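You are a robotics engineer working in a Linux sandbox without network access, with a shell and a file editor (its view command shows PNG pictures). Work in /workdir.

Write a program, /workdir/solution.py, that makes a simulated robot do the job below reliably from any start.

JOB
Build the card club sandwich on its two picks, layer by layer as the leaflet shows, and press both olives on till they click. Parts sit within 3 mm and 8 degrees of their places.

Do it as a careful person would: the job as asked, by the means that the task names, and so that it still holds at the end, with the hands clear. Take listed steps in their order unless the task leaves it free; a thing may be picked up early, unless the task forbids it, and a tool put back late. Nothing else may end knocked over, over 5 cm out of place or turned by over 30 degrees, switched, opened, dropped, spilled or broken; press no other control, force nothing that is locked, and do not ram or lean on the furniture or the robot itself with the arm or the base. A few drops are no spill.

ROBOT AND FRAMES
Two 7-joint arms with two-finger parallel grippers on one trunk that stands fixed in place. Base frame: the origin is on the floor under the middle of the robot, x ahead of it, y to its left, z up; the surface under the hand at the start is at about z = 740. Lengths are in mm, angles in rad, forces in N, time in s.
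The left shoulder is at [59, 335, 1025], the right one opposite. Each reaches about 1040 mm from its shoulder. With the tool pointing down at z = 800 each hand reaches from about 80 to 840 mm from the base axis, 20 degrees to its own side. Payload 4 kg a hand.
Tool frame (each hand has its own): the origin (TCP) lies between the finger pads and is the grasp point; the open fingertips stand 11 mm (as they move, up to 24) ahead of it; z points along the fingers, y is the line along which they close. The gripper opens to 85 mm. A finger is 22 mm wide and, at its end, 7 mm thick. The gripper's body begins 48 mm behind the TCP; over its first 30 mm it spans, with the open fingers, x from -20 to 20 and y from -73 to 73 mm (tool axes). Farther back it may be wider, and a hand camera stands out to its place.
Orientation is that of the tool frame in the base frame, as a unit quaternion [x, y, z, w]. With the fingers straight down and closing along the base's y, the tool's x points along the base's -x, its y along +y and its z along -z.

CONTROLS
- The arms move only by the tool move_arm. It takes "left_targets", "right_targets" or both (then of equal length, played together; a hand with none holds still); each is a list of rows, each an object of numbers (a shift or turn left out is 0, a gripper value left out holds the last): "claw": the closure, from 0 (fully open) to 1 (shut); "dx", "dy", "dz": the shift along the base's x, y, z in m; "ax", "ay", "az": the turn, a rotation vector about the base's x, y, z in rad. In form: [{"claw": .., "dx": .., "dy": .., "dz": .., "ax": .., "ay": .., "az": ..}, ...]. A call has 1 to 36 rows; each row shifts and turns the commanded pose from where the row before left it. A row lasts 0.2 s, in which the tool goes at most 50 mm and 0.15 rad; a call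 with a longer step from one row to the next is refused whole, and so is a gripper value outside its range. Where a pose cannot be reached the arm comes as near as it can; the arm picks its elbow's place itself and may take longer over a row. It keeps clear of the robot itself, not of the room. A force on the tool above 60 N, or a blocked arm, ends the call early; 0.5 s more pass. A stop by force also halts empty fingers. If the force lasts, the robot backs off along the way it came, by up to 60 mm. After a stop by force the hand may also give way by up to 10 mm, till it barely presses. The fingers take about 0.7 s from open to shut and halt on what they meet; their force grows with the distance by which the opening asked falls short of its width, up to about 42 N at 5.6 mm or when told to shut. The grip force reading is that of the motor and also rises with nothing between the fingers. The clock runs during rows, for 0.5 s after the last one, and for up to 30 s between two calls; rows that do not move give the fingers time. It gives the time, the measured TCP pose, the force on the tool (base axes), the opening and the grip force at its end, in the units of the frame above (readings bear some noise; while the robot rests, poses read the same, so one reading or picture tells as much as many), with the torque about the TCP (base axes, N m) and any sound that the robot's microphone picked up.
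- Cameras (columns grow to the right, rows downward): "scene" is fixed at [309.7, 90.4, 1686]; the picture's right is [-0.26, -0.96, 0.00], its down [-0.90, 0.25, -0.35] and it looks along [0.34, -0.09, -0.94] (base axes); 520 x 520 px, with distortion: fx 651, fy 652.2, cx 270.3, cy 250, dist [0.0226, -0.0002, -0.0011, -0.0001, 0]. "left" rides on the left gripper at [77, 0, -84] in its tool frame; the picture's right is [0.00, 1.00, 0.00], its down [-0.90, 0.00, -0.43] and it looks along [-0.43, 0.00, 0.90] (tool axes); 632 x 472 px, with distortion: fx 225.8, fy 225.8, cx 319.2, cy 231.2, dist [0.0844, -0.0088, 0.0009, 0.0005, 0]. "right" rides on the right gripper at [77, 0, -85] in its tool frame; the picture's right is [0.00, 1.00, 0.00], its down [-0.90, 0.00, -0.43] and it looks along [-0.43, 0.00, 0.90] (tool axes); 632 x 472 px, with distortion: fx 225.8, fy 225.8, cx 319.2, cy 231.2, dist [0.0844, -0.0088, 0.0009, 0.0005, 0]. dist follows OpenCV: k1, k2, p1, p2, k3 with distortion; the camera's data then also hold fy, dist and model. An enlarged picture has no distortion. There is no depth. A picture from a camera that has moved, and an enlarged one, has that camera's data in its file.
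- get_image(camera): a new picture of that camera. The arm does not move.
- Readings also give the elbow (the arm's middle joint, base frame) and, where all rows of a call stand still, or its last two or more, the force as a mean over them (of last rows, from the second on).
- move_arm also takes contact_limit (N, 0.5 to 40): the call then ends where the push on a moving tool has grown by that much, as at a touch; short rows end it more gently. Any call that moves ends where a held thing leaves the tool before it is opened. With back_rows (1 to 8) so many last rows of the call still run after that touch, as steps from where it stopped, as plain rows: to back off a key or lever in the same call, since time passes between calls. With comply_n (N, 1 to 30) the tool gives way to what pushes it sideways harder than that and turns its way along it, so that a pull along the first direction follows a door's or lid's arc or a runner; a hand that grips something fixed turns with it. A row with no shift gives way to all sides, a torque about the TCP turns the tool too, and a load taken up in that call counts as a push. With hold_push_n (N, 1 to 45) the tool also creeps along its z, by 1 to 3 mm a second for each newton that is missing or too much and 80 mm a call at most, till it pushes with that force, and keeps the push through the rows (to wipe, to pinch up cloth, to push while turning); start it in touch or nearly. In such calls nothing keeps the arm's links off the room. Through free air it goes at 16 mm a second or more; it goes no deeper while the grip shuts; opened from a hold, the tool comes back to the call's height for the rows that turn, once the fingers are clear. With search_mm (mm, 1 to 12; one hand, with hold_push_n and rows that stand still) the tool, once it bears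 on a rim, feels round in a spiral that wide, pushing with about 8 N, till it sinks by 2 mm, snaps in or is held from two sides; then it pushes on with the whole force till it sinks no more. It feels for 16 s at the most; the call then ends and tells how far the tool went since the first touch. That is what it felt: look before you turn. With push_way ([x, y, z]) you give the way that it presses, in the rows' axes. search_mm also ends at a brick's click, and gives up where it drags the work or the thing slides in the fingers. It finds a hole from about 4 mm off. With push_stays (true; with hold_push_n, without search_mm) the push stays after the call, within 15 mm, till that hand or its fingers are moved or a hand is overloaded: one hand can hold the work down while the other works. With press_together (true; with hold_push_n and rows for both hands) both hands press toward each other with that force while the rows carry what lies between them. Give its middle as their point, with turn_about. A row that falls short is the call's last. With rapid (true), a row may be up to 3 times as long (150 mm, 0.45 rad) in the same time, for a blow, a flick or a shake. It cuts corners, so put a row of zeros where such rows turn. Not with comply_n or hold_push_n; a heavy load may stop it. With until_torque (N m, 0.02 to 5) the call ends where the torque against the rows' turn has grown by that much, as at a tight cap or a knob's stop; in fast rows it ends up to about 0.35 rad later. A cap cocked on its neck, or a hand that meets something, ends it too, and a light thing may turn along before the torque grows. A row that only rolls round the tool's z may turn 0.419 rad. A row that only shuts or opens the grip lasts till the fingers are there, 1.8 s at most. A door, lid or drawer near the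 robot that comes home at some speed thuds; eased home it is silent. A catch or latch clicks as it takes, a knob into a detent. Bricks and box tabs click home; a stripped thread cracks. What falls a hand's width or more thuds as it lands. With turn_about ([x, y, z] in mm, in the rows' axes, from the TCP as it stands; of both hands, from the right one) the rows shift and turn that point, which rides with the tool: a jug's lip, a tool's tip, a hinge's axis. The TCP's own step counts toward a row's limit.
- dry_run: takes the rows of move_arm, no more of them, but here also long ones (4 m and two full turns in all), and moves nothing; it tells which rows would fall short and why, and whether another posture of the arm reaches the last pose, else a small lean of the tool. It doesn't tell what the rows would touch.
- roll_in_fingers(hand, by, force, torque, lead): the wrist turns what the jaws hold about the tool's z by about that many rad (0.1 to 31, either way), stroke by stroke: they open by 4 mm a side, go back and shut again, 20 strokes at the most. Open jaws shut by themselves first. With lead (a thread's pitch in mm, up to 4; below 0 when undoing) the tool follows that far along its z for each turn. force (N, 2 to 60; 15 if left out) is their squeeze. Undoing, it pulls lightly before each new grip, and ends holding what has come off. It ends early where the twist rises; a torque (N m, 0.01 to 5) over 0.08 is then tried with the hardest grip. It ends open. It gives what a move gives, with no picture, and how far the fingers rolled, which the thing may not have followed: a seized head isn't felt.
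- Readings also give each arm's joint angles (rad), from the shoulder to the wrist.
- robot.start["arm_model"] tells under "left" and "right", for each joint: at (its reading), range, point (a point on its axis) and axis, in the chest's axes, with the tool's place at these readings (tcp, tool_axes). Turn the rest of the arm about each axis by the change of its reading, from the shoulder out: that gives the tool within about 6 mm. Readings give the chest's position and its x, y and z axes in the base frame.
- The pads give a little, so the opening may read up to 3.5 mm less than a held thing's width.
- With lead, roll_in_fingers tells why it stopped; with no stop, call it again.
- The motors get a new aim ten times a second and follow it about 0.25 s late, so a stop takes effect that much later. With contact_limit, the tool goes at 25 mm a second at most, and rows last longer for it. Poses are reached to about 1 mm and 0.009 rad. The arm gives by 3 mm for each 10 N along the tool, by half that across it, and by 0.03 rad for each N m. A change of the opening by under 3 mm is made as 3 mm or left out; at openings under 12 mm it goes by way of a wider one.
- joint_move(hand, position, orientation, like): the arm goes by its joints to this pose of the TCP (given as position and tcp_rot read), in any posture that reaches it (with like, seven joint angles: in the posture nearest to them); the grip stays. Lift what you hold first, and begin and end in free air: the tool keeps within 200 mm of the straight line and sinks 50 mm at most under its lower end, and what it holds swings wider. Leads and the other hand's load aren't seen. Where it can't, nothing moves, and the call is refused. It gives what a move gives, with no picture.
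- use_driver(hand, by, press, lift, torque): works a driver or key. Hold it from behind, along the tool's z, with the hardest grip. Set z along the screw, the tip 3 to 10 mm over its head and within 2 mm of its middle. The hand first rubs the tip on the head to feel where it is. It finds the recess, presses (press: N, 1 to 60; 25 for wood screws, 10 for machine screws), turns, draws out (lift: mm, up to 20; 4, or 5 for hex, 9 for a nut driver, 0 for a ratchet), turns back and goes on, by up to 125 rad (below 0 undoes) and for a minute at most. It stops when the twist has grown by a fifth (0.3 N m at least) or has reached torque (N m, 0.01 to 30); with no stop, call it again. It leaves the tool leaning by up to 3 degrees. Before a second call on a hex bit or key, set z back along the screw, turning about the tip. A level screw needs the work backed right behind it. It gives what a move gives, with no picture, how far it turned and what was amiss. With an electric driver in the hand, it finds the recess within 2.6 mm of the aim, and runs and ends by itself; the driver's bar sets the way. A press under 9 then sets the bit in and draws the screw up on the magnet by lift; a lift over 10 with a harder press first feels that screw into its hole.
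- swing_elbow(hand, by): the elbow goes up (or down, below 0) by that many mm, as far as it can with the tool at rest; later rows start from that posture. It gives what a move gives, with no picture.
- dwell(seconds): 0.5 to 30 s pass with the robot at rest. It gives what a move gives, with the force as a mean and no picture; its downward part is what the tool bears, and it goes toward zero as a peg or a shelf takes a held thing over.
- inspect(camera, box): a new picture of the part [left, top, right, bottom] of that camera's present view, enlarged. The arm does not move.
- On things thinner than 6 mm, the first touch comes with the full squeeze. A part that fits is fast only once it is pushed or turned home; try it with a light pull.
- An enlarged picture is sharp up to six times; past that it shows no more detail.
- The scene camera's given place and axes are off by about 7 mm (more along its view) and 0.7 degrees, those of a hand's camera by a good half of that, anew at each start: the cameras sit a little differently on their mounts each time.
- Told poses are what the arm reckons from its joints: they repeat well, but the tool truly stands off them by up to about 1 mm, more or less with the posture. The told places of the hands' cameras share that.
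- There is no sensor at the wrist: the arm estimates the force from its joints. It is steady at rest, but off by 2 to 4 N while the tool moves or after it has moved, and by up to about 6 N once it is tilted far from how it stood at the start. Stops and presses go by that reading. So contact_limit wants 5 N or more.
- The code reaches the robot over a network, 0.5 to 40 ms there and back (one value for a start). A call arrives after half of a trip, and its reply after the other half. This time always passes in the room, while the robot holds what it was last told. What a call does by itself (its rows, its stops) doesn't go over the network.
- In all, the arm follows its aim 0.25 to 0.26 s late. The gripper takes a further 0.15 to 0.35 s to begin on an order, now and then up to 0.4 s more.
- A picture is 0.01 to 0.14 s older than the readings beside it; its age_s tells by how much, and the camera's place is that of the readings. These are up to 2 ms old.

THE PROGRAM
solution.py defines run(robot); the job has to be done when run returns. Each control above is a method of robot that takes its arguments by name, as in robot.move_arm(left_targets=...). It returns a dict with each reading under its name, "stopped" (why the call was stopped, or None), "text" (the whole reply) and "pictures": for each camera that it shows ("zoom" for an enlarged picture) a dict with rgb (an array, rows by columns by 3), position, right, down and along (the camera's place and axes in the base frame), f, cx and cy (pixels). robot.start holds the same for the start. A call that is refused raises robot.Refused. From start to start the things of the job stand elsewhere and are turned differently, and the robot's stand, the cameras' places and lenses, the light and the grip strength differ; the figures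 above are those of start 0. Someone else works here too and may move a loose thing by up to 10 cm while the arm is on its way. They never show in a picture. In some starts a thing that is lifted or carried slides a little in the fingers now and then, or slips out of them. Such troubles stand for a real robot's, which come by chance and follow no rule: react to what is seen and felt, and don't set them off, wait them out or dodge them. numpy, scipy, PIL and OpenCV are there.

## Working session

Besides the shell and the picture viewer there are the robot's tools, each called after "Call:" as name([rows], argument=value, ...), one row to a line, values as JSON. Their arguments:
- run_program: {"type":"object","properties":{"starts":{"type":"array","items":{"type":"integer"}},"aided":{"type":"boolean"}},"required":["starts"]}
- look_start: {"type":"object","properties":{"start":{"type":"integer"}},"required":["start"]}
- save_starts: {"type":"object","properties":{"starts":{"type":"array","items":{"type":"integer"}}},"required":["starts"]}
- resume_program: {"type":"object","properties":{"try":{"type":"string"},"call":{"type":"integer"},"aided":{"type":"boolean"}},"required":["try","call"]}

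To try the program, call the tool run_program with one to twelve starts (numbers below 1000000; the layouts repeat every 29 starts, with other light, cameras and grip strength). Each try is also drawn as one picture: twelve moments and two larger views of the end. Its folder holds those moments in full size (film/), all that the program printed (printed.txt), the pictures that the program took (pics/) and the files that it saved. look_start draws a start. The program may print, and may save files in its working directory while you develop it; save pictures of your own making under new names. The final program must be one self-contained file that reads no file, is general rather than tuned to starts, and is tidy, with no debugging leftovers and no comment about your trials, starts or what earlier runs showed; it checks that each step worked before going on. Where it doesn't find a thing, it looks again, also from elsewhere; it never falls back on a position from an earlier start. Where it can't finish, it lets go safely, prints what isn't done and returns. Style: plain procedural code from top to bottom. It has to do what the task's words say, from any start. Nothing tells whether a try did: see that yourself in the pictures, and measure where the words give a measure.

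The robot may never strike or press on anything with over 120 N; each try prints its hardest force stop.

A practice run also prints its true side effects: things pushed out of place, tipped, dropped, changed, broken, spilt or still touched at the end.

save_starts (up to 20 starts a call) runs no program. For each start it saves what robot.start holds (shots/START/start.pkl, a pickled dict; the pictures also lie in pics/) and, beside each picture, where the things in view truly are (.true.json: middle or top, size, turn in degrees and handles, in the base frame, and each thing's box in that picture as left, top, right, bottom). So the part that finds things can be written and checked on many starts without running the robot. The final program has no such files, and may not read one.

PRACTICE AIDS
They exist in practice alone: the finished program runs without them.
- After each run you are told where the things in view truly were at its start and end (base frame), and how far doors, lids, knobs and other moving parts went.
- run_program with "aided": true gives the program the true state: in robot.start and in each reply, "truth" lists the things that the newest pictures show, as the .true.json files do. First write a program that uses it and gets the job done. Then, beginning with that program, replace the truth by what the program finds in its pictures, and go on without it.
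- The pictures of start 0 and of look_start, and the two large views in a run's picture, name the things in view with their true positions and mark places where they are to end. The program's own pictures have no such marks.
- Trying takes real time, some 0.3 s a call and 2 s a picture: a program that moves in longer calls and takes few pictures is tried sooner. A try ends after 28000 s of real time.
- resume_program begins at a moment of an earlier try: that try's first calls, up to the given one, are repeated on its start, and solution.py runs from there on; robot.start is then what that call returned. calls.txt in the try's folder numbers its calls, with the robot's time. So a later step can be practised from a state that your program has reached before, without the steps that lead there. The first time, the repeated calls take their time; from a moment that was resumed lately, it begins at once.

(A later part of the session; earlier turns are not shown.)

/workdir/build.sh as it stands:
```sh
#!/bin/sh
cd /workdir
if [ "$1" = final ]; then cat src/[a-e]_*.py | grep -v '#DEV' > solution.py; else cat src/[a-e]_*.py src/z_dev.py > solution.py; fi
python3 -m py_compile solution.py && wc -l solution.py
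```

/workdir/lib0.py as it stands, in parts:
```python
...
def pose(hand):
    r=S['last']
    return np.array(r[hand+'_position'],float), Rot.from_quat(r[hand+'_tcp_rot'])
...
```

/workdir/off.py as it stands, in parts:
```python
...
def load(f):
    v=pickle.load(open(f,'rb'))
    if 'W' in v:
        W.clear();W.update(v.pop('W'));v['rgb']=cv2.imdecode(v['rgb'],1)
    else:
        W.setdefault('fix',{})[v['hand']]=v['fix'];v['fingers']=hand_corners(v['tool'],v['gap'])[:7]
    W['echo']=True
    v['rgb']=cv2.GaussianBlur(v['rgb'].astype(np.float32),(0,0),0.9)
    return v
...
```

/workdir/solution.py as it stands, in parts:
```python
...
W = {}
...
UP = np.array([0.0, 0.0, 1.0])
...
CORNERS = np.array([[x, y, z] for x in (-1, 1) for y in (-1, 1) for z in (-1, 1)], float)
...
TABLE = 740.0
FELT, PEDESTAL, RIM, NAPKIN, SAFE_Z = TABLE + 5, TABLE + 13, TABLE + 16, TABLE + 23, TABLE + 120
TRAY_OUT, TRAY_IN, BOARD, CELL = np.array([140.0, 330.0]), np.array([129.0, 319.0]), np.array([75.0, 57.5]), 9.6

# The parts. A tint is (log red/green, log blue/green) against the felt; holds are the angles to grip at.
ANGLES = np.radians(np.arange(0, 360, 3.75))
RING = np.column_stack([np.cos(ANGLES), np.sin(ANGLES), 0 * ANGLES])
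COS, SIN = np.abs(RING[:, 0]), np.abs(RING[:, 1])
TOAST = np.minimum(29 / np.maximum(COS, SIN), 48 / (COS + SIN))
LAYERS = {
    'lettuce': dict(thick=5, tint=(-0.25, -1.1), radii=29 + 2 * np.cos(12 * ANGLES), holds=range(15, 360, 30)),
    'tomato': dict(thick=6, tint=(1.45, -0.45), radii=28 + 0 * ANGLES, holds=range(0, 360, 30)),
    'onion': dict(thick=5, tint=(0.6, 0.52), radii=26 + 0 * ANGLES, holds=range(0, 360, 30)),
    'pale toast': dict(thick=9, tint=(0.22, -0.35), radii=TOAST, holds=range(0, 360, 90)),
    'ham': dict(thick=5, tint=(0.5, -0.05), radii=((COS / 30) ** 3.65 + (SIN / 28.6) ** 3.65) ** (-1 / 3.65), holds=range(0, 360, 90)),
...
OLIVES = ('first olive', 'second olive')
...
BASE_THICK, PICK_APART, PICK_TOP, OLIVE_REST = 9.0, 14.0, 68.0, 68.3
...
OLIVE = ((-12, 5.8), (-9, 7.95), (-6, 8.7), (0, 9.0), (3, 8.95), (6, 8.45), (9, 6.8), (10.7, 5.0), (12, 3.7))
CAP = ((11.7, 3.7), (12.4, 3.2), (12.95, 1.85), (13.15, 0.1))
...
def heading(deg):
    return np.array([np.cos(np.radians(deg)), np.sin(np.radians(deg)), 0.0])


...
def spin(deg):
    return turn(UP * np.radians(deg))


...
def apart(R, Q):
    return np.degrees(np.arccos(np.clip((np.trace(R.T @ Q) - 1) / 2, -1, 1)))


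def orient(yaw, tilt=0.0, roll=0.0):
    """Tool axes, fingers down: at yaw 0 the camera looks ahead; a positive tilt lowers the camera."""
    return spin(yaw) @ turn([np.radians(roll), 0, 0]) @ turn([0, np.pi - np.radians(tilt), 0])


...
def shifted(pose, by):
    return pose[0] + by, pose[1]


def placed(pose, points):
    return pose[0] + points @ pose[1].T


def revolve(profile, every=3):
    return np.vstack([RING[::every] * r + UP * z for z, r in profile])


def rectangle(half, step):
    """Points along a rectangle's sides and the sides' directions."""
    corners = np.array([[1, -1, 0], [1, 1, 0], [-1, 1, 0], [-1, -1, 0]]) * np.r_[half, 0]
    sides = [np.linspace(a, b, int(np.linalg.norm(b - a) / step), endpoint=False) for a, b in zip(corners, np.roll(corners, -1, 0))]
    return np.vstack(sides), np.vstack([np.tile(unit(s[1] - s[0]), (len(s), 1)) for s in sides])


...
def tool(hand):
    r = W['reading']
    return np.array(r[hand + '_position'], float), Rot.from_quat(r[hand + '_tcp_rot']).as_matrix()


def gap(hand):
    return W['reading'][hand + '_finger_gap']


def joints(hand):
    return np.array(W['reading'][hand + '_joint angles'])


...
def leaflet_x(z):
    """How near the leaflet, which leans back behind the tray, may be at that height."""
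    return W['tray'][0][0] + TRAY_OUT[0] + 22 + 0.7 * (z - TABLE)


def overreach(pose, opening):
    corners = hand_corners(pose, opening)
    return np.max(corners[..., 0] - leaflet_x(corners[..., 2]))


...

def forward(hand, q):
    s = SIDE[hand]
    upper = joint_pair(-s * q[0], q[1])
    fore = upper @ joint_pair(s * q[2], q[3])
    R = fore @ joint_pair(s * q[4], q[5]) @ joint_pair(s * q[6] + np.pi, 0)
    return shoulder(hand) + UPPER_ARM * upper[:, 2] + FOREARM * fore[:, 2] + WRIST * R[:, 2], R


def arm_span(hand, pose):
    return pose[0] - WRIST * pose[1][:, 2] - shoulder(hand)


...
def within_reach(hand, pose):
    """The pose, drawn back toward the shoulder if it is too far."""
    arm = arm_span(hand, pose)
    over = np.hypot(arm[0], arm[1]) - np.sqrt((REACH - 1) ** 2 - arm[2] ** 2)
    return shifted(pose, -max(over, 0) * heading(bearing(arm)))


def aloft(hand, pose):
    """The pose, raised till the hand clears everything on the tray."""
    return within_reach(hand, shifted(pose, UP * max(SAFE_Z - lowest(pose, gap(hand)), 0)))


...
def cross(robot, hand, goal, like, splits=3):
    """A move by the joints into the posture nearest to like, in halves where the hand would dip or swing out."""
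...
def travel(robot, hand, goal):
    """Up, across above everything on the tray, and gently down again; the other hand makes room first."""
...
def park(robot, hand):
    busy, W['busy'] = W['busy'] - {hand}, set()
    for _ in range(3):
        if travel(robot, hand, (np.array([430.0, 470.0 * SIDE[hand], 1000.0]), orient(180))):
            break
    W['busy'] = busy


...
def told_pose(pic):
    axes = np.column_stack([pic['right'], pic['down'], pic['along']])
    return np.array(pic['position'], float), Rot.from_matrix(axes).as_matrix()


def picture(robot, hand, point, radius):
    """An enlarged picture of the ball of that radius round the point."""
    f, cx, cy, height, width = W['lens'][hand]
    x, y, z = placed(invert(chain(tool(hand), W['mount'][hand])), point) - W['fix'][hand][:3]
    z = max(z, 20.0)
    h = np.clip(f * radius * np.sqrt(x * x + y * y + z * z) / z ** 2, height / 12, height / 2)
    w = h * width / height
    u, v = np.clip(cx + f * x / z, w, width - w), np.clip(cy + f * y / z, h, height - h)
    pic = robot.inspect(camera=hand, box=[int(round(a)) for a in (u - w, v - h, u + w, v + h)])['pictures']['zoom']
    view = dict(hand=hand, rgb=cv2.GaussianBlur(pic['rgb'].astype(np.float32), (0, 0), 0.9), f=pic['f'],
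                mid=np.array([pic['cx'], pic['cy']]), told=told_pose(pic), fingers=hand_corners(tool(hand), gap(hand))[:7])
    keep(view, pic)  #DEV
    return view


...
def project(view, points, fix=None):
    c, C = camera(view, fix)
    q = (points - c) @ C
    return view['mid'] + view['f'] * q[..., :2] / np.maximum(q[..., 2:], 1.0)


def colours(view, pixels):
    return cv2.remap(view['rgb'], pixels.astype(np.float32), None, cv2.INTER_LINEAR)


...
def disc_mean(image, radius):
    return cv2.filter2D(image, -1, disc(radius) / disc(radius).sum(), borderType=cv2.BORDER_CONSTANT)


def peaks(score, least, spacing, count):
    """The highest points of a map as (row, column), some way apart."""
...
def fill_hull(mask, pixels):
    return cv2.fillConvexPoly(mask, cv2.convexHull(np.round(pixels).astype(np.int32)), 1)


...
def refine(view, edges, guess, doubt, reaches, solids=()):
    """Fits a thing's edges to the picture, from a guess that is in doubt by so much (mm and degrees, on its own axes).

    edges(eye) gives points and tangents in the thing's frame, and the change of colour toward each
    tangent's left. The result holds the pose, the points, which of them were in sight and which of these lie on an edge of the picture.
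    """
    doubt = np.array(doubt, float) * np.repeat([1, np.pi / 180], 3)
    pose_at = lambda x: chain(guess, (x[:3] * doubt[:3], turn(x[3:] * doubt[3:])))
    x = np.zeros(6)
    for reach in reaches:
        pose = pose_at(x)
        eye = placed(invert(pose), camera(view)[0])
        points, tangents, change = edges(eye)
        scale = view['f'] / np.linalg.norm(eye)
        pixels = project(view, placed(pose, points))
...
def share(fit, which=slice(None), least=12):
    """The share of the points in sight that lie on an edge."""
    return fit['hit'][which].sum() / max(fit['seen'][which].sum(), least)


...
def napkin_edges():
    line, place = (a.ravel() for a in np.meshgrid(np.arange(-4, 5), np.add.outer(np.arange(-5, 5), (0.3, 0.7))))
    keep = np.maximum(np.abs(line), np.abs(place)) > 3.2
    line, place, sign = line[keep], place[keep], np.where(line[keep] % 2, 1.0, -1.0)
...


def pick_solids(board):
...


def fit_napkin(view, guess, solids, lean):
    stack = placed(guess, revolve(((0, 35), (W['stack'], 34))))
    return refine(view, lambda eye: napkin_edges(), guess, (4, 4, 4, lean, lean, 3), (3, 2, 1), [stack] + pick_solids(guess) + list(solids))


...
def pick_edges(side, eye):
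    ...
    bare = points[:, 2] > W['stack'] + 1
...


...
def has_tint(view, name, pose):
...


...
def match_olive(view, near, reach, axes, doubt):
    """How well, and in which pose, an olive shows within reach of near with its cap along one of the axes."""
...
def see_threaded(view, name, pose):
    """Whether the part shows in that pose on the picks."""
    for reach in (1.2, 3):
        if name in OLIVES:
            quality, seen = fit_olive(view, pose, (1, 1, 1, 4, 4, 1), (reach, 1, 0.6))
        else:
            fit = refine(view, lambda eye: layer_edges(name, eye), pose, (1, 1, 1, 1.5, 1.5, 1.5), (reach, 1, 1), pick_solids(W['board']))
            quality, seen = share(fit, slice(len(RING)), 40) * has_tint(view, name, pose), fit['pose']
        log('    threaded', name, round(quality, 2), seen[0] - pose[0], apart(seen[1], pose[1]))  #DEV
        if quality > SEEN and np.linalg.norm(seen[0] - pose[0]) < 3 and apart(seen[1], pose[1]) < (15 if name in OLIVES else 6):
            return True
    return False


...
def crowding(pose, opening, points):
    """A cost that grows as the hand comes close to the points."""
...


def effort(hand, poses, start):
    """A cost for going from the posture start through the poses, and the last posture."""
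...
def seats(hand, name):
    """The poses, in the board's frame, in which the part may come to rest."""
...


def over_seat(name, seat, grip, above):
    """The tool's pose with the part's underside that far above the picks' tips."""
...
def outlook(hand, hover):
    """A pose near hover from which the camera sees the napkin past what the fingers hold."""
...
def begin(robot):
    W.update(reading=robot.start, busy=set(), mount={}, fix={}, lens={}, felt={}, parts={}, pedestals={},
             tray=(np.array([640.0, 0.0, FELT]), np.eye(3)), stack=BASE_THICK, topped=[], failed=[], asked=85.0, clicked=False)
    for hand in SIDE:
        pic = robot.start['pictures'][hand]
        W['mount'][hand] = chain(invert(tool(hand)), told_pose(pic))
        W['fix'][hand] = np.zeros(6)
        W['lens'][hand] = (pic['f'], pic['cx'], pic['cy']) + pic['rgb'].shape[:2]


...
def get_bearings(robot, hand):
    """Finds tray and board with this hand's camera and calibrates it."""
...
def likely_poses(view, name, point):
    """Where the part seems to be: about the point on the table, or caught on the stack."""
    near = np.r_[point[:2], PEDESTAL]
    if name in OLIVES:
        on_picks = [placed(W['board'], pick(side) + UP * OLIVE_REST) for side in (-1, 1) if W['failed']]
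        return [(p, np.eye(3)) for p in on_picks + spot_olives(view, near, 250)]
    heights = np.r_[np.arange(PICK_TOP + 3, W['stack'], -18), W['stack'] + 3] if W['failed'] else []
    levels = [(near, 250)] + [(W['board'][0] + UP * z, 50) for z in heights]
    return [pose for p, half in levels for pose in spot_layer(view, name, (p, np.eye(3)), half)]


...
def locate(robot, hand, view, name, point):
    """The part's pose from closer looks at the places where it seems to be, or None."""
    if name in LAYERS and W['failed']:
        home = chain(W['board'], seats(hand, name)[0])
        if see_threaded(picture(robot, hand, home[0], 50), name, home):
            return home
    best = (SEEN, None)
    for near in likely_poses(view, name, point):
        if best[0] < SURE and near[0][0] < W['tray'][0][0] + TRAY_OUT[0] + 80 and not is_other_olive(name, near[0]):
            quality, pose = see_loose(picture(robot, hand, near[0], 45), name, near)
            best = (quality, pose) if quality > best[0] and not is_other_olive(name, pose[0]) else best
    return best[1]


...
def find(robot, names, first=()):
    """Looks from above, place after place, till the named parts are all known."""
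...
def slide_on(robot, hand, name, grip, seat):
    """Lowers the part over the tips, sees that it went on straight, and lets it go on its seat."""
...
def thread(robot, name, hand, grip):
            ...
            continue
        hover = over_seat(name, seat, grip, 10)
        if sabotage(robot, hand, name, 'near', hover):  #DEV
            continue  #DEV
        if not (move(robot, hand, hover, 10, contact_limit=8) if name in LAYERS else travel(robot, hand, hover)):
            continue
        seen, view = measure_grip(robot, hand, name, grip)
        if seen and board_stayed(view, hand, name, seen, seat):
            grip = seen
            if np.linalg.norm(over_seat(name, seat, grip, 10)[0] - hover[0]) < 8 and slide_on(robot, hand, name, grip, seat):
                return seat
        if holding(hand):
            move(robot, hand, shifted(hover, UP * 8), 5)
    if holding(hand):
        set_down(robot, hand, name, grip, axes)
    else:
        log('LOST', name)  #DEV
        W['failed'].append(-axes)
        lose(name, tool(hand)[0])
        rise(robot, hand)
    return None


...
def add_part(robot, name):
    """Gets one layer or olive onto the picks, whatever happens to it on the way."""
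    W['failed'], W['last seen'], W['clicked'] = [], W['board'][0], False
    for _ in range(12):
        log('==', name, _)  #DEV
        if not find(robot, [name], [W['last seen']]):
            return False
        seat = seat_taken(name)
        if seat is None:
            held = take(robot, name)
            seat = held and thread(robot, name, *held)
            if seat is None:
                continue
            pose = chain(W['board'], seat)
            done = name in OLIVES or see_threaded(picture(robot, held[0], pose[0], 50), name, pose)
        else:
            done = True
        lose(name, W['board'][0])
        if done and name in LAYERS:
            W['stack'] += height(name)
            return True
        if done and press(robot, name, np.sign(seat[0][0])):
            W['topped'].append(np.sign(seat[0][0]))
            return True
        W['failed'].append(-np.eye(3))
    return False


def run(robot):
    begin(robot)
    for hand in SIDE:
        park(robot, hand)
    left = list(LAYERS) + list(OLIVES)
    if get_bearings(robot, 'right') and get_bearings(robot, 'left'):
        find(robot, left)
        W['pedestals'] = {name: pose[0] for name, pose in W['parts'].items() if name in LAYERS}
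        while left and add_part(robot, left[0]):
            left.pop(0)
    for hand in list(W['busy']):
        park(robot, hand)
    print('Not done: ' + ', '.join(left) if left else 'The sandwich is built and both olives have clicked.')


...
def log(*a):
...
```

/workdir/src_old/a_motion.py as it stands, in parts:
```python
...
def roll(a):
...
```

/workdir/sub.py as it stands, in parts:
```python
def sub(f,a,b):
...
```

View /workdir/v/a.png

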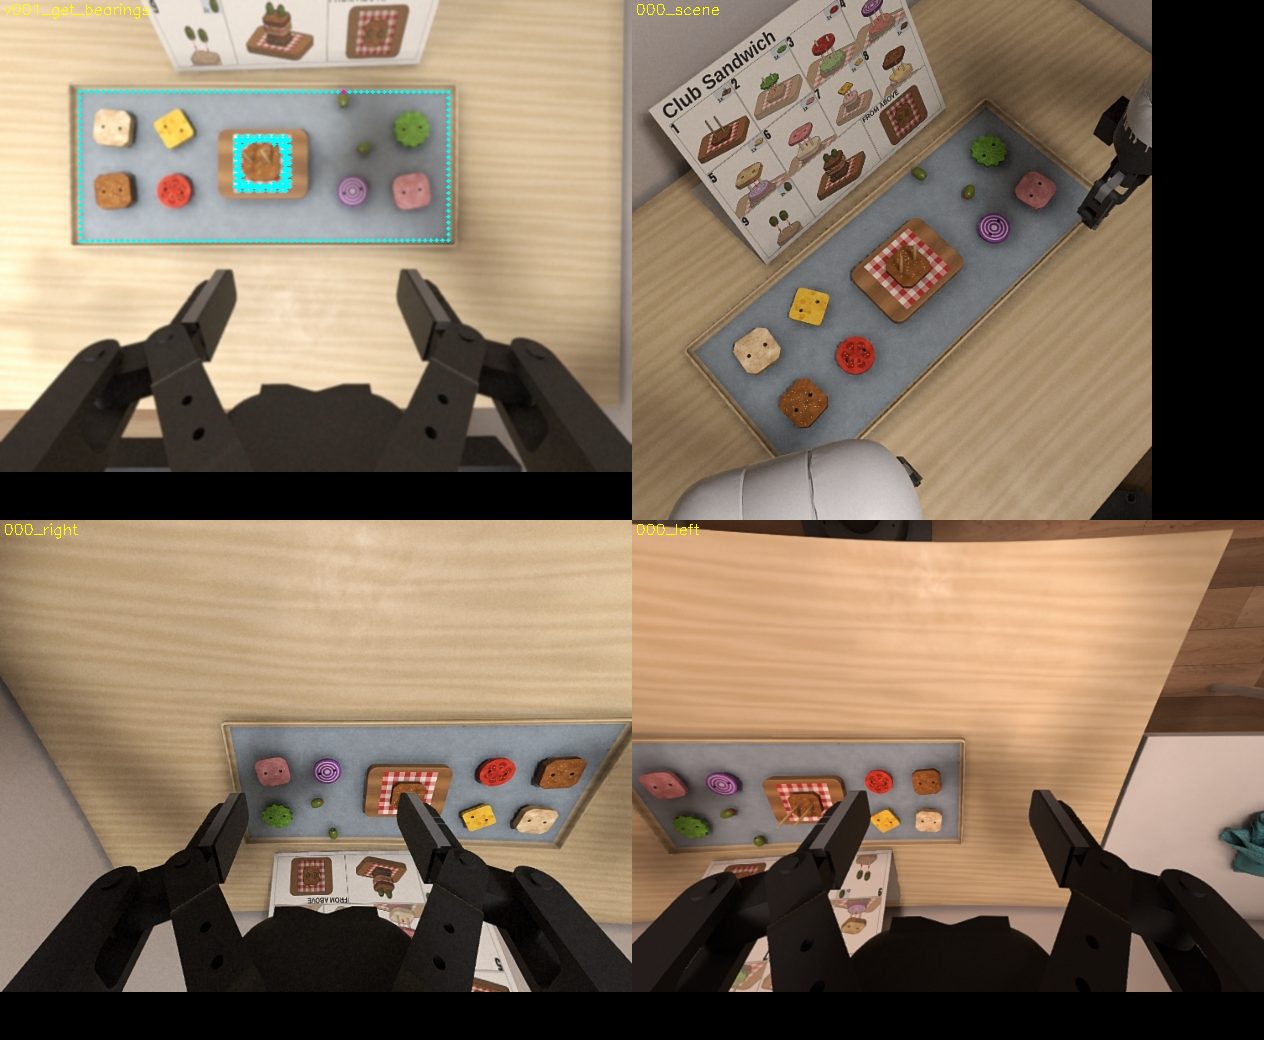

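```bash
cd /workdir && cat > t12.py <<'E'
import json,cv2,numpy as np
ims=[]
for s in range(29):
    d='shots/%d/pics/000_scene'%s
    im=cv2.imread(d+'.png'); c=json.load(open(d+'.json')); t=json.load(open(d+'.true.json'))
    tr=[a for a in t['things'] if 'tray' in a['name']][0]['centre']
    u=np.linspace(190,-190,304); z=np.linspace(980,740,224)
    Y,Z=np.meshgrid(tr[1]+u,z); X=tr[0]+170+0.7*(Z-740)
    P=np.dstack([X,Y,Z])-c['position']
    q=np.dstack([P@np.array(c[k]) for k in('right','down','along')])
    px=(q[...,:2]/q[...,2:]*c['f']+(c['cx'],c['cy'])).astype(np.float32)
    o=cv2.remap(im,px,None,cv2.INTER_CUBIC); cv2.putText(o,str(s),(3,14),0,0.5,(0,255,255),1); ims.append(o)
ims.append(ims[0]*0)
cv2.imwrite('v/a.png',np.vstack([np.hstack(ims[i:i+5]) for i in range(0,30,5)]))
E
python3 t12.py
```

```text
Traceback (most recent call last):
  File "/workdir/t12.py", line 6, in <module>
    tr=[a for a in t['things'] if 'tray' in a['name']][0]['centre']
       ~~~~~~~~~~~~~~~~~~~~~~~~~~~~~~~~~~~~~~~~~~~~~~~^^^
IndexError: list index out of range
```

View /workdir/v/a.png

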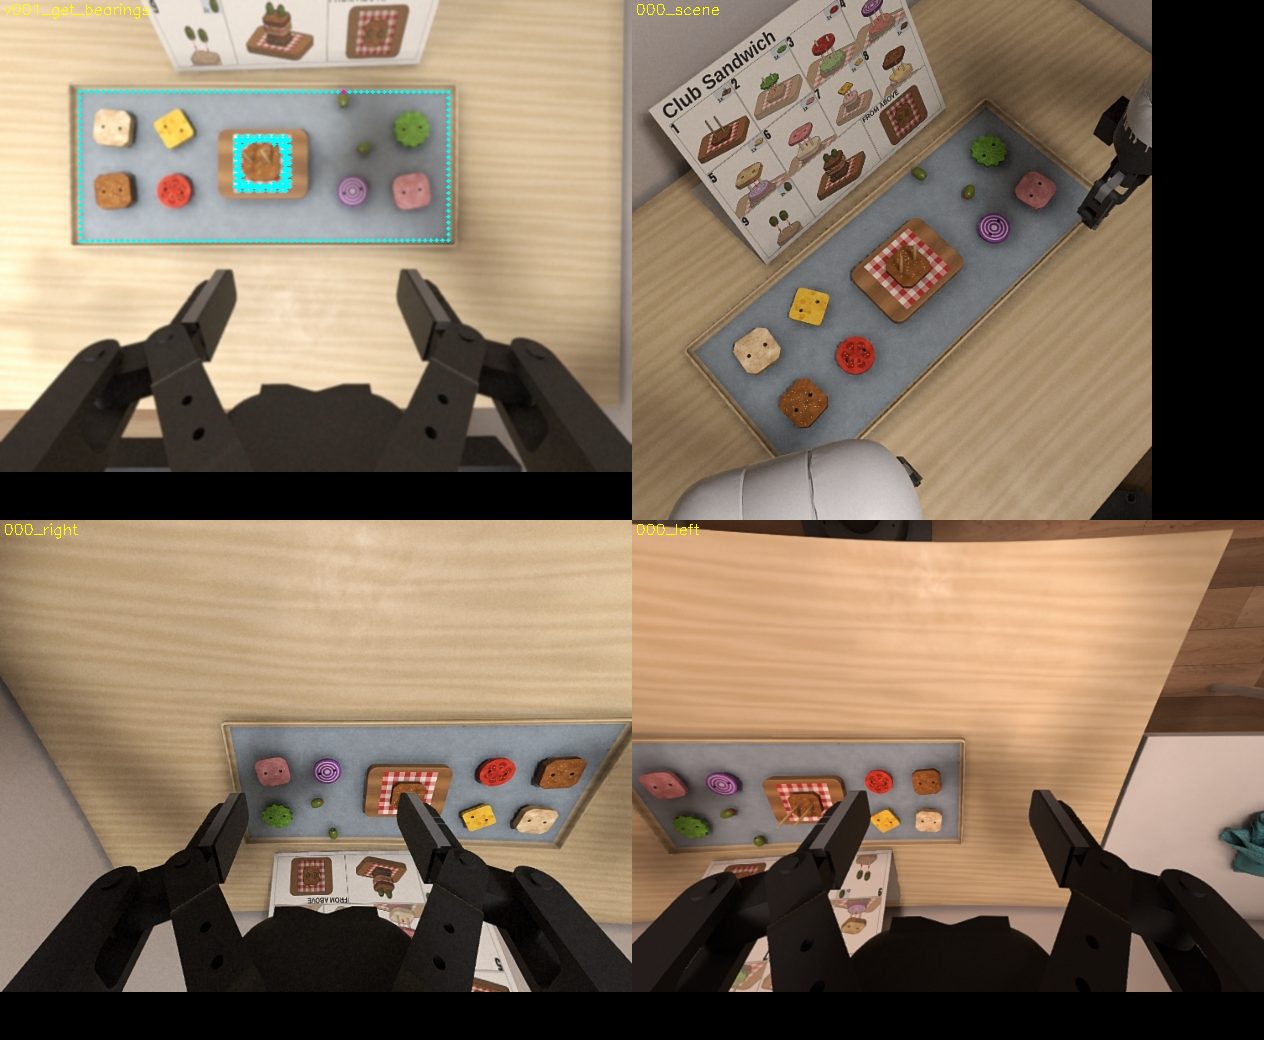

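```bash
cd /workdir && python3 - <<'E'
s=open('t12.py').read()
s=s.replace("tr=[a for a in t['things'] if 'tray' in a['name']][0]['centre']","tr=([a['centre'] for k in ('scene','left','right') for a in json.load(open(d.replace('scene',k)+'.true.json'))['things'] if 'tray' in a['name']]+[[660,-60]])[0]")
open('t12.py','w').write(s)
E
python3 t12.py && echo ok
```

```text
ok
```

View /workdir/v/a.png

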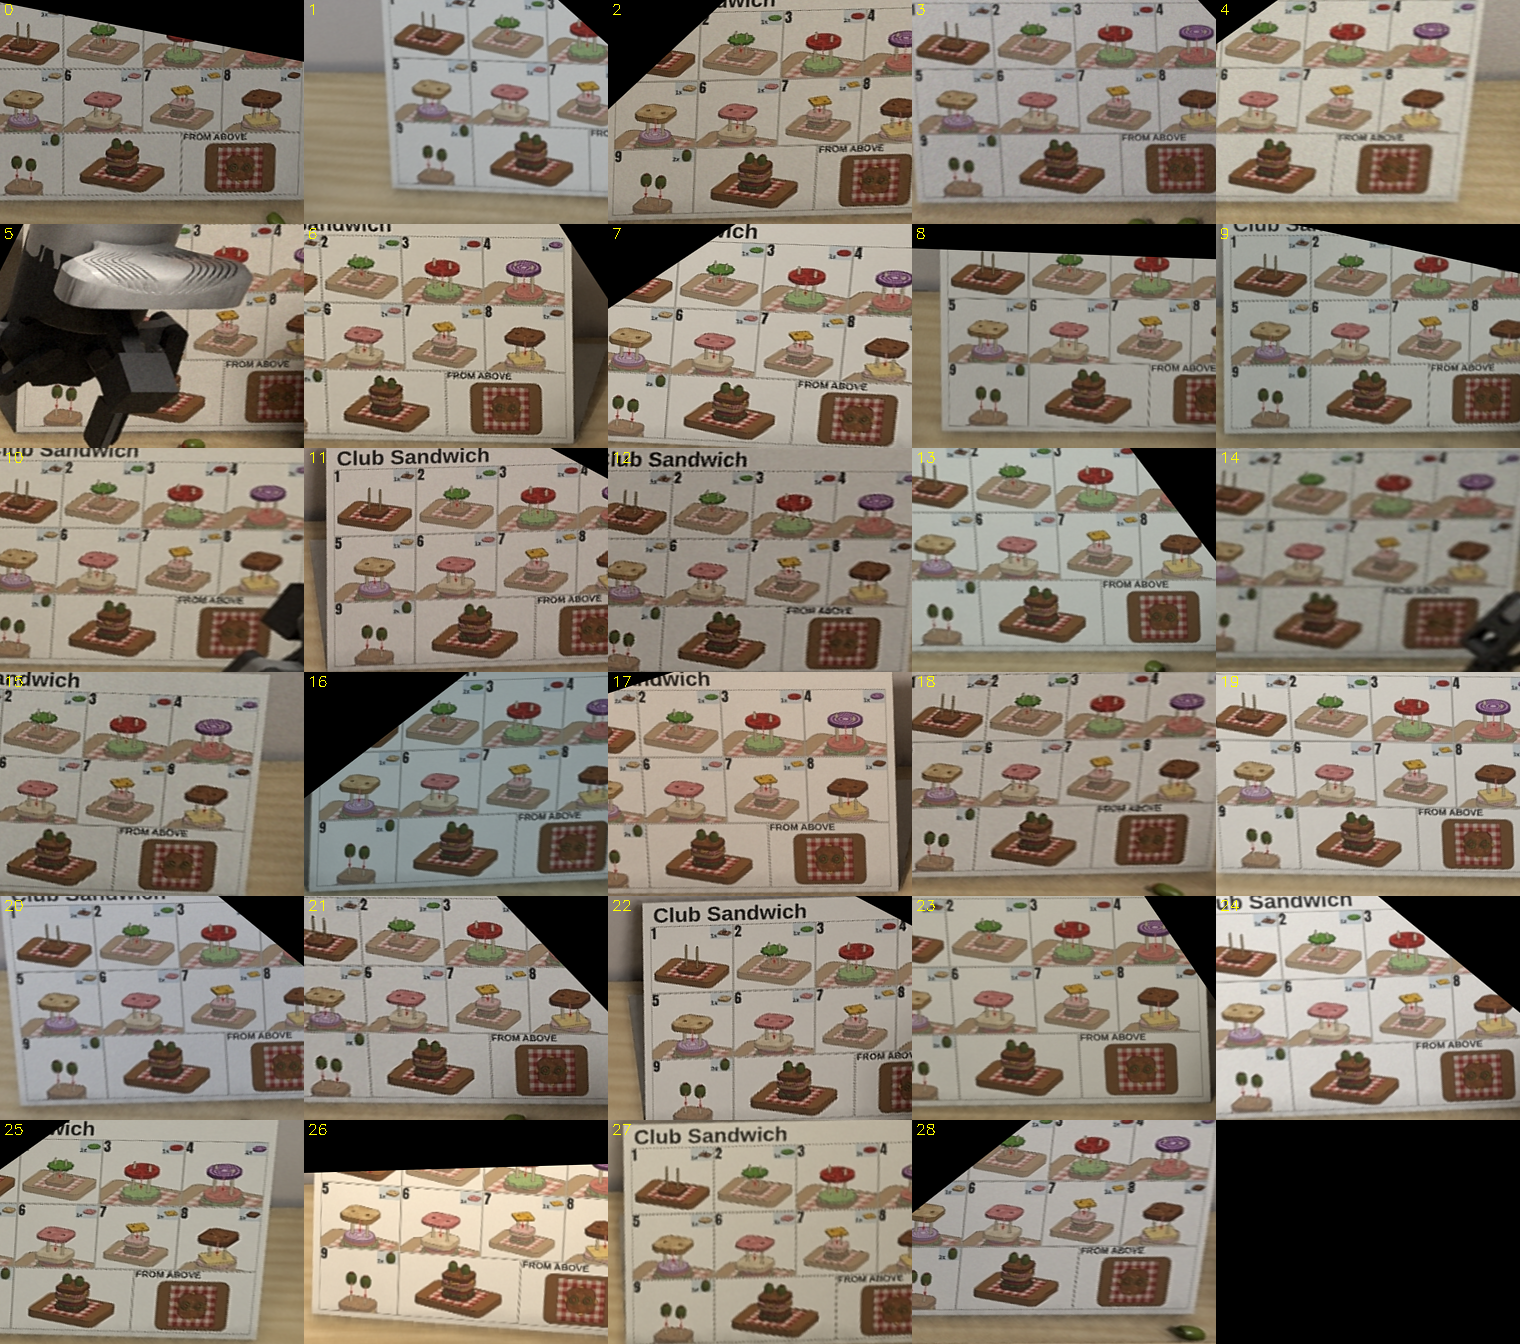

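```bash
cd /workdir && ./build.sh final && awk 'length>120{print FILENAME":"FNR": "length": "$0}' solution.py | wc -l; grep -v '#DEV' src/[a-e]_*.py -n | awk -F: '{l=$0; sub(/^[^:]*:[^:]*:/,"",l); if(length(l)>120) print $0}' | sed 's/^src\///' ; python3 -m pyflakes solution.py 2>&1 | head
```

```text
1234 solution.py
37
a_motion.py:35:    'ham': dict(thick=5, tint=(0.5, -0.05), radii=((COS / 30) ** 3.65 + (SIN / 28.6) ** 3.65) ** (-1 / 3.65), holds=range(0, 360, 90)),
a_motion.py:112:    sides = [np.linspace(a, b, int(np.linalg.norm(b - a) / step), endpoint=False) for a, b in zip(corners, np.roll(corners, -1, 0))]
a_motion.py:160:    finger = [[-11, 11, g, g + 7, t - 38, t], [-11, 11, g, g + 13.5, t - 40, t - 7], [-20, 20, min(g, 0.7 * g + 2.7), g + 33, -50, t - 39]]
a_motion.py:274:    path = [shifted(pose, by) for pose, by in zip(path, np.linspace(tool(hand)[0] - path[0][0], goal[0] - path[-1][0], 9))]
b_camera.py:20:                mid=np.array([pic['cx'], pic['cy']]), told=told_pose(pic), fingers=hand_corners(tool(hand), gap(hand))[:7])
b_camera.py:108:    profile = colours(view, np.clip(pixels[:, None] + across[:, None] * t[:, None], 0, np.array(view['rgb'].shape[1::-1]) - 1))
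b_camera.py:122:    tangent's left. The result holds the pose, the points, which of them were in sight and which of these lie on an edge of the picture.
c_see.py:36:    stripes = (0.5 - np.floor(x / CELL + 5) % 2) * (np.abs(y) > 3 * CELL) + (0.5 - np.floor(5 - y / CELL) % 2) * (np.abs(x) > 3 * CELL)
c_see.py:55:    return refine(view, lambda eye: napkin_edges(), guess, (4, 4, 4, lean, lean, 3), (3, 2, 1), [stack] + pick_solids(guess) + list(solids))
c_see.py:70:    left, right = (colours(view, project(view, placed(pose, points + side * np.cross(UP, tangents)))[None])[0, :, 1] + 10 for side in (1.5, -1.5))
c_see.py:75:    """Looks for the napkin where it was, then all over the tray; its checks repeat, so poses that look alike are compared."""
c_see.py:116:    return [(grid[at] - lift, near[1] @ spin(yaws[pairs[:, at[0], at[1]].argmax()])) for at in peaks(score, 0.06, 8 if half < 40 else 30, 3)]
c_see.py:127:    for tip in [np.zeros(3)] + [heading(a) * angle for angle, step in ((0.35, 90), (0.85, 45)) for a in range(0, 360, step)]:
c_see.py:131:            quality = min(share(fit, slice(len(RING)), 40), 0.2 + share(fit, slice(len(RING), None), 20)) * has_tint(view, name, fit['pose'])
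c_see.py:151:    lines = [eye + np.outer(fall, grid[at] - eye) for at in peaks(disc_mean(green, 8) - disc_mean(green, 20), 0.235, 14, 5)]
c_see.py:163:            walls.append(placed(W['tray'], np.where(along, wall, p * (1, 1, 0)) + CORNERS * np.where(along, 4, (35, 35, RIM - FELT))))
c_see.py:180:        flesh, cap = (fill_hull(np.zeros((81, 81), np.uint8), (revolve(part, 6) @ R.T @ facing)[:, :2] / 0.4 + 40).astype(np.float32)
c_see.py:183:        score = (cv2.filter2D(green - 0.3, -1, flesh * (1 - cap)) + 2 * cv2.filter2D(red - 0.15, -1, cap) + 1e4) * close - 1e4
c_see.py:203:    """How well, and in which pose, a part shows close to near; one that seems to lie flat is set on what is under it."""
c_see.py:205:        quality, (p, R) = match_olive(view, near, 10, [heading(a) for a in range(0, 360, 15)] + [UP], (4, 4, 4, 8, 8, 1))
c_see.py:211:    if abs(drop) < 3.5 + 0.02 * np.linalg.norm(ray) * (name in OLIVES) and apart(flat, R) < (16 if name in OLIVES else 3):
c_see.py:222:            fit = refine(view, lambda eye: layer_edges(name, eye), pose, (1, 1, 1, 1.5, 1.5, 1.5), (reach, 1, 1), pick_solids(W['board']))
c_see.py:225:        if quality > SEEN and np.linalg.norm(seen[0] - pose[0]) < 3 and apart(seen[1], pose[1]) < (15 if name in OLIVES else 6):
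d_plan.py:23:    solids += [placed(board, rectangle(BOARD, 5)[0]), placed(board, revolve(((W['stack'] - 4, 33), (W['stack'] - 4, 20))))]
d_plan.py:30:    solids += [np.array([(leaflet_x(z) + behind, near[1] + y, z) for z in TABLE + np.arange(0, 260, 13) for y in range(-150, 151, 15)])]
d_plan.py:99:            cost += effort(hand, [down, aloft(hand, hover), outlook(hand, hover)], q)[0] + crowding(down, width + 8, points)
d_plan.py:116:                found.append((0.05 * abs(tilt) + 0.5 * abs(roll) + (0 if askew < 0.1 else 12 if askew > 0.95 else 35), Q))
d_plan.py:142:    """The best way to take the part, if it can be one from which it goes straight onto the picks; going elsewhere costs stay."""
d_plan.py:155:            tight, opening = min((max(crowding(at, width + play, here) for at in (pose, look)) + extra, min(width + play, 85))
d_plan.py:180:                cost += effort(hand, [aloft(hand, pose), pose], joints(hand))[0] + crowding(pose, gap(hand) + 10, points)
d_plan.py:193:                cost = -tilt + 8 * (hand not in W['busy']) + effort(hand, [shifted(pose, UP * 12), pose], joints(hand))[0]
e_job.py:7:             tray=(np.array([640.0, 0.0, FELT]), np.eye(3)), stack=BASE_THICK, topped=[], failed=[], asked=85.0, clicked=False)
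e_job.py:17:    return travel(robot, hand, within_reach(hand, (np.array([np.clip(point[0] - 110, 430, 620), point[1], z]), orient(180, -25))))
e_job.py:32:        off = [((project(f['view'], placed((x[6:9], spin(x[9])), f['points']), x[:6]) - f['marks']) * f['across']).sum(1)[f['hit']]
e_job.py:197:        fit = refine(view, lambda eye: pick_edges(np.sign(seat[0][0]), eye), W['board'], (1, 1, 0.5, 0.01, 0.01, 0.01), (2, 1, 0.6), solids)
e_job.py:267:            if np.linalg.norm(over_seat(name, seat, grip, 10)[0] - hover[0]) < 8 and slide_on(robot, hand, name, grip, seat):
e_job.py:287:    return next((seat for seat in seats(None, name) if np.linalg.norm(p - seat[0]) < 3.5 and apart(R, seat[1]) < 7), None)
python3.13: No module named pyflakes
```

```bash
cd /workdir && cat sub.py && cp -r src src_023pre && cat > ed2.py <<'E'
from sub import sub
# ---- a
sub('a_', """TOAST = np.minimum(29 / np.maximum(COS, SIN), 48 / (COS + SIN))
""", """TOAST = np.minimum(29 / np.maximum(COS, SIN), 48 / (COS + SIN))
HAM = ((COS / 30) ** 3.65 + (SIN / 28.6) ** 3.65) ** (-1 / 3.65)
""")
sub('a_', "radii=((COS / 30) ** 3.65 + (SIN / 28.6) ** 3.65) ** (-1 / 3.65), holds", "radii=HAM, holds")
sub('a_', "# The parts. A tint is (log red/green, log blue/green) against the felt; holds are the angles to grip at.",
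 "# The parts, in the leaflet's order. A tint is (log red/green, log blue/green) against the tray's felt;\n# radii give the outline and holds the angles to grip at.")
sub('a_', """    sides = [np.linspace(a, b, int(np.linalg.norm(b - a) / step), endpoint=False) for a, b in zip(corners, np.roll(corners, -1, 0))]""",
"""    sides = [np.linspace(a, b, int(np.linalg.norm(b - a) / step), endpoint=False)
             for a, b in zip(corners, np.roll(corners, -1, 0))]""")
sub('a_', """[-11, 11, g, g + 13.5, t - 40, t - 7], [-20, 20,""", """[-11, 11, g, g + 13.5, t - 40, t - 7],
              [-20, 20,""")
sub('a_', """    path = [shifted(pose, by) for pose, by in zip(path, np.linspace(tool(hand)[0] - path[0][0], goal[0] - path[-1][0], 9))]""",
"""    slack = np.linspace(tool(hand)[0] - path[0][0], goal[0] - path[-1][0], 9)
    path = [shifted(pose, by) for pose, by in zip(path, slack)]""")
sub('a_', """def forward(hand, q):
""", """def forward(hand, q):
    \"\"\"The tool's pose at these joint angles.\"\"\"
""")
sub('a_', """def overreach(pose, opening):
""", """def overreach(pose, opening):
    \"\"\"How far the hand stands into the room kept for the leaflet.\"\"\"
""")
sub('a_', """def arm_span(hand, pose):
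""", """def arm_span(hand, pose):
    \"\"\"From the shoulder to the wrist.\"\"\"
""")
# ---- b
sub('b_', """    f, cx, cy, height, width = W['lens'][hand]""", """    f, cx, cy, rows, columns = W['lens'][hand]""")
sub('b_', "z ** 2, height / 12, height / 2)", "z ** 2, rows / 12, rows / 2)")
sub('b_', "w = h * width / height", "w = h * columns / rows")
sub('b_', "w, width - w), np.clip(cy + f * y / z, h, height - h)", "w, columns - w), np.clip(cy + f * y / z, h, rows - h)")
sub('b_', """told=told_pose(pic), fingers=hand_corners""", """told=told_pose(pic),
                fingers=hand_corners""")
sub('b_', """    profile = colours(view, np.clip(pixels[:, None] + across[:, None] * t[:, None], 0, np.array(view['rgb'].shape[1::-1]) - 1))""",
"""    last = np.array(view['rgb'].shape[1::-1]) - 1
    profile = colours(view, np.clip(pixels[:, None] + across[:, None] * t[:, None], 0, last))""")
sub('b_', """    edges(eye) gives points and tangents in the thing's frame, and the change of colour toward each
    tangent's left. The result holds the pose, the points, which of them were in sight and which of these lie on an edge of the picture.
""", """    edges(eye) gives points and tangents in the thing's frame, and the change of colour toward each
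    tangent's left. The result holds the pose, the points, which of them were in sight and which of these
    lie on an edge in the picture.
""")
sub('b_', """        for _ in range(3):
            weight = found / (0.45 * (1 + (miss(x) / soft) ** 2) ** (0.25 if _ == 0 else 0.6))""",
"""        for power in (0.25, 0.6, 0.6):
            weight = found / (0.45 * (1 + (miss(x) / soft) ** 2) ** power)""")
# ---- c
sub('c_', """    stripes = (0.5 - np.floor(x / CELL + 5) % 2) * (np.abs(y) > 3 * CELL) + (0.5 - np.floor(5 - y / CELL) % 2) * (np.abs(x) > 3 * CELL)""",
"""    stripes = ((0.5 - np.floor(x / CELL + 5) % 2) * (np.abs(y) > 3 * CELL) +
               (0.5 - np.floor(5 - y / CELL) % 2) * (np.abs(x) > 3 * CELL))""")
sub('c_', """    stack = placed(guess, revolve(((0, 35), (W['stack'], 34))))
    return refine(view, lambda eye: napkin_edges(), guess, (4, 4, 4, lean, lean, 3), (3, 2, 1), [stack] + pick_solids(guess) + list(solids))""",
"""    solids = [placed(guess, revolve(((0, 35), (W['stack'], 34))))] + pick_solids(guess) + list(solids)
    return refine(view, lambda eye: napkin_edges(), guess, (4, 4, 4, lean, lean, 3), (3, 2, 1), solids)""")
sub('c_', """    left, right = (colours(view, project(view, placed(pose, points + side * np.cross(UP, tangents)))[None])[0, :, 1] + 10 for side in (1.5, -1.5))""",
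"""    beside = np.array([points + side * np.cross(UP, tangents) for side in (1.5, -1.5)])
    left, right = colours(view, project(view, placed(pose, beside)))[..., 1] + 10""")
sub('c_', '''"""Looks for the napkin where it was, then all over the tray; its checks repeat, so poses that look alike are compared."""''',
'''"""Looks for the napkin where it was, then all over the tray, and compares the poses whose checks look alike."""''')
sub('c_', """    return [(grid[at] - lift, near[1] @ spin(yaws[pairs[:, at[0], at[1]].argmax()])) for at in peaks(score, 0.06, 8 if half < 40 else 30, 3)]""",
"""    return [(grid[at] - lift, near[1] @ spin(yaws[pairs[:, at[0], at[1]].argmax()]))
            for at in peaks(score, 0.06, 8 if half < 40 else 30, 3)]""")
sub('c_', """    for tip in [np.zeros(3)] + [heading(a) * angle for angle, step in ((0.35, 90), (0.85, 45)) for a in range(0, 360, step)]:""",
"""    tips = [heading(a) * angle for angle, step in ((0.35, 90), (0.85, 45)) for a in range(0, 360, step)]
    for tip in [np.zeros(3)] + tips:""")
sub('c_', """            quality = min(share(fit, slice(len(RING)), 40), 0.2 + share(fit, slice(len(RING), None), 20)) * has_tint(view, name, fit['pose'])""",
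"""            outline, holes = share(fit, slice(len(RING)), 40), share(fit, slice(len(RING), None), 20)
            quality = min(outline, 0.2 + holes) * has_tint(view, name, fit['pose'])""")
sub('c_', """    lines = [eye + np.outer(fall, grid[at] - eye) for at in peaks(disc_mean(green, 8) - disc_mean(green, 20), 0.235, 14, 5)]""",
"""    spots = peaks(disc_mean(green, 8) - disc_mean(green, 20), 0.235, 14, 5)
    lines = [eye + np.outer(fall, grid[at] - eye) for at in spots]""")
sub('c_', """            walls.append(placed(W['tray'], np.where(along, wall, p * (1, 1, 0)) + CORNERS * np.where(along, 4, (35, 35, RIM - FELT))))""",
"""            middle, half = np.where(along, wall, p * (1, 1, 0)), np.where(along, 4, (35, 35, RIM - FELT))
            walls.append(placed(W['tray'], middle + CORNERS * half))""")
sub('c_', """        flesh, cap = (fill_hull(np.zeros((81, 81), np.uint8), (revolve(part, 6) @ R.T @ facing)[:, :2] / 0.4 + 40).astype(np.float32)
                      for part in (OLIVE, CAP))""",
"""        outlines = [(revolve(part, 6) @ R.T @ facing)[:, :2] / 0.4 + 40 for part in (OLIVE, CAP)]
        flesh, cap = (fill_hull(np.zeros((81, 81), np.uint8), outline).astype(np.float32) for outline in outlines)""")
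sub('c_', """        score = (cv2.filter2D(green - 0.3, -1, flesh * (1 - cap)) + 2 * cv2.filter2D(red - 0.15, -1, cap) + 1e4) * close - 1e4""",
"""        score = cv2.filter2D(green - 0.3, -1, flesh * (1 - cap)) + 2 * cv2.filter2D(red - 0.15, -1, cap)
        score = np.where(close, score, -1e4)""")
sub('c_', '''"""How well, and in which pose, a part shows close to near; one that seems to lie flat is set on what is under it."""''',
'''"""How well, and in which pose, a part shows close to near; one that lies flat is set on what is under it."""''')
sub('c_', """        quality, (p, R) = match_olive(view, near, 10, [heading(a) for a in range(0, 360, 15)] + [UP], (4, 4, 4, 8, 8, 1))""",
"""        axes = [heading(a) for a in range(0, 360, 15)] + [UP]
        quality, (p, R) = match_olive(view, near, 10, axes, (4, 4, 4, 8, 8, 1))""")
sub('c_', """    if abs(drop) < 3.5 + 0.02 * np.linalg.norm(ray) * (name in OLIVES) and apart(flat, R) < (16 if name in OLIVES else 3):""",
"""    most_drop, most_lean = (3.5 + 0.02 * np.linalg.norm(ray), 16) if name in OLIVES else (3.5, 3)
    if abs(drop) < most_drop and apart(flat, R) < most_lean:""")
sub('c_', """(1, 1, 1, 1.5, 1.5, 1.5), (reach, 1, 1), pick_solids(W['board']))""", """(1, 1, 1, 1.5, 1.5, 1.5), (reach, 1, 1),
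                         pick_solids(W['board']))""")
sub('c_', """    \"\"\"Whether the part shows in that pose on the picks.\"\"\"
""", """    \"\"\"Whether the part shows in that pose on the picks.\"\"\"
    most_turn = 15 if name in OLIVES else 6
""")
sub('c_', "apart(seen[1], pose[1]) < (15 if name in OLIVES else 6):", "apart(seen[1], pose[1]) < most_turn:")
# ---- d
sub('d_', """    solids += [placed(board, rectangle(BOARD, 5)[0]), placed(board, revolve(((W['stack'] - 4, 33), (W['stack'] - 4, 20))))]""",
"""    solids += [placed(board, rectangle(BOARD, 5)[0]), placed(board, revolve([(W['stack'] - 4, r) for r in (33, 20)]))]""")
sub('d_', """    solids += [np.array([(leaflet_x(z) + behind, near[1] + y, z) for z in TABLE + np.arange(0, 260, 13) for y in range(-150, 151, 15)])]""",
"""    solids += [np.array([(leaflet_x(z) + behind, near[1] + y, z) for y in range(-150, 151, 15)])
               for z in TABLE + np.arange(0, 260, 13)]""")
sub('d_', """            cost += effort(hand, [down, aloft(hand, hover), outlook(hand, hover)], q)[0] + crowding(down, width + 8, points)
            cost += 0.5 * lift + 20 * max(down[1][2, 2] + 0.2, 0)""",
"""            cost += effort(hand, [down, aloft(hand, hover), outlook(hand, hover)], q)[0]
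            cost += crowding(down, width + 8, points) + 0.5 * lift + 20 * max(down[1][2, 2] + 0.2, 0)""")
sub('d_', """                found.append((0.05 * abs(tilt) + 0.5 * abs(roll) + (0 if askew < 0.1 else 12 if askew > 0.95 else 35), Q))""",
"""                cost = 0 if askew < 0.1 else 12 if askew > 0.95 else 35
                found.append((cost + 0.05 * abs(tilt) + 0.5 * abs(roll), Q))""")
sub('d_', '''"""The best way to take the part, if it can be one from which it goes straight onto the picks; going elsewhere costs stay."""''',
'''"""The best grasp, at best one that takes the part straight onto the picks; one from elsewhere costs stay more."""''')
sub('d_', """            tight, opening = min((max(crowding(at, width + play, here) for at in (pose, look)) + extra, min(width + play, 85))
                                 for play, extra in ((13, 0), (7, 5)))""",
"""            tight, opening = min((max(crowding(at, opening, here) for at in (pose, look)) + extra, min(opening, 85))
                                 for opening, extra in ((width + 13, 0), (width + 7, 5)))""")
sub('d_', """                cost += effort(hand, [aloft(hand, pose), pose], joints(hand))[0] + crowding(pose, gap(hand) + 10, points)""",
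"""                cost += effort(hand, [aloft(hand, pose), pose], joints(hand))[0]
                cost += crowding(pose, gap(hand) + 10, points)""")
sub('d_', """                cost = -tilt + 8 * (hand not in W['busy']) + effort(hand, [shifted(pose, UP * 12), pose], joints(hand))[0]""",
"""                cost = effort(hand, [shifted(pose, UP * 12), pose], joints(hand))[0]
                cost += 8 * (hand not in W['busy']) - tilt""")
# ---- e
sub('e_', """    W.update(reading=robot.start, busy=set(), mount={}, fix={}, lens={}, felt={}, parts={}, pedestals={},
             tray=(np.array([640.0, 0.0, FELT]), np.eye(3)), stack=BASE_THICK, topped=[], failed=[], asked=85.0, clicked=False)""",
"""    W.clear()
    W.update(reading=robot.start, busy=set(), mount={}, fix={}, lens={}, felt={}, parts={}, pedestals={},
             tray=(np.array([640.0, 0.0, FELT]), np.eye(3)), stack=BASE_THICK, topped=[],
             failed=[], astray=False, asked=85.0, clicked=False)""")
sub('e_', """    return travel(robot, hand, within_reach(hand, (np.array([np.clip(point[0] - 110, 430, 620), point[1], z]), orient(180, -25))))""",
"""    place = np.array([np.clip(point[0] - 110, 430, 620), point[1], z])
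    return travel(robot, hand, within_reach(hand, (place, orient(180, -25))))""")
sub('e_', """        off = [((project(f['view'], placed((x[6:9], spin(x[9])), f['points']), x[:6]) - f['marks']) * f['across']).sum(1)[f['hit']]
               for f in fits]""",
"""        board = x[6:9], spin(x[9])
        off = [((project(f['view'], placed(board, f['points']), x[:6]) - f['marks']) * f['across']).sum(1)[f['hit']]
               for f in fits]""")
sub('e_', "for side in (-1, 1) if W['failed']]", "for side in (-1, 1) if W['astray']]")
sub('e_', "W['stack'] + 3] if W['failed'] else []", "W['stack'] + 3] if W['astray'] else []")
sub('e_', "if name in LAYERS and W['failed']:", "if name in LAYERS and W['astray']:")
sub('e_', """        W['failed'].append(-axes)
""", "")
sub('e_', """        W['failed'].append(-np.eye(3))
""", "")
sub('e_', """    W['failed'], W['last seen'], W['clicked'] = [], W['board'][0], False
    for _ in range(12):
        log('==', name, _)  #DEV
""", """    W['failed'], W['last seen'], W['clicked'] = [], W['board'][0], False
    for attempt in range(12):
        W['astray'] = attempt > 0
        log('==', name, attempt)  #DEV
""")
sub('e_', """        fit = refine(view, lambda eye: pick_edges(np.sign(seat[0][0]), eye), W['board'], (1, 1, 0.5, 0.01, 0.01, 0.01), (2, 1, 0.6), solids)""",
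"""        edges = lambda eye: pick_edges(np.sign(seat[0][0]), eye)
        fit = refine(view, edges, W['board'], (1, 1, 0.5, 0.01, 0.01, 0.01), (2, 1, 0.6), solids)""")
sub('e_', """            grip = seen
            if np.linalg.norm(over_seat(name, seat, grip, 10)[0] - hover[0]) < 8 and slide_on(robot, hand, name, grip, seat):""",
"""            grip = seen
            aside = np.linalg.norm(over_seat(name, seat, grip, 10)[0] - hover[0])
            if aside < 8 and slide_on(robot, hand, name, grip, seat):""")
sub('e_', """    return next((seat for seat in seats(None, name) if np.linalg.norm(p - seat[0]) < 3.5 and apart(R, seat[1]) < 7), None)""",
"""    near = [seat for seat in seats(None, name) if np.linalg.norm(p - seat[0]) < 3.5 and apart(R, seat[1]) < 7]
    return near[0] if near else None""")
sub('e_', """    left = list(LAYERS) + list(OLIVES)
    if get_bearings(robot, 'right') and get_bearings(robot, 'left'):
        find(robot, left)""", """    to_do = list(LAYERS) + list(OLIVES)
    if get_bearings(robot, 'right') and get_bearings(robot, 'left'):
        find(robot, to_do)""")
sub('e_', """        while left and add_part(robot, left[0]):
            left.pop(0)""", """        while to_do and add_part(robot, to_do[0]):
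            to_do.pop(0)""")
sub('e_', "', '.join(left) if left else", "', '.join(to_do) if to_do else")
E
python3 ed2.py && ./build.sh final && awk 'length>120{print FNR": "length": "$0}' solution.py; grep -n "log(\|trace(\|sabotage\|sys\.\|keep(\|note(\|DEV\|open(\|truth" solution.py
```

```text
def sub(f,a,b):
    f='/workdir/src/'+[x for x in __import__('os').listdir('/workdir/src') if x.startswith(f)][0]
    s=open(f).read(); assert s.count(a)>=1,(f,a); open(f,'w').write(s.replace(a,b))
1267 solution.py
83:    return np.degrees(np.arccos(np.clip((np.trace(R.T @ Q) - 1) / 2, -1, 1)))
362:    light = np.log(rgb + 4)
551:    return np.sum(np.log(left / right) * change[:, 1] > 0.15)
559:        light = np.log(rgb[..., 1] + 10)
591:    dark = disc_mean(cv2.morphologyEx(np.log(rgb.max(2) + 10), cv2.MORPH_BLACKHAT, disc(5)), 2.3)
```

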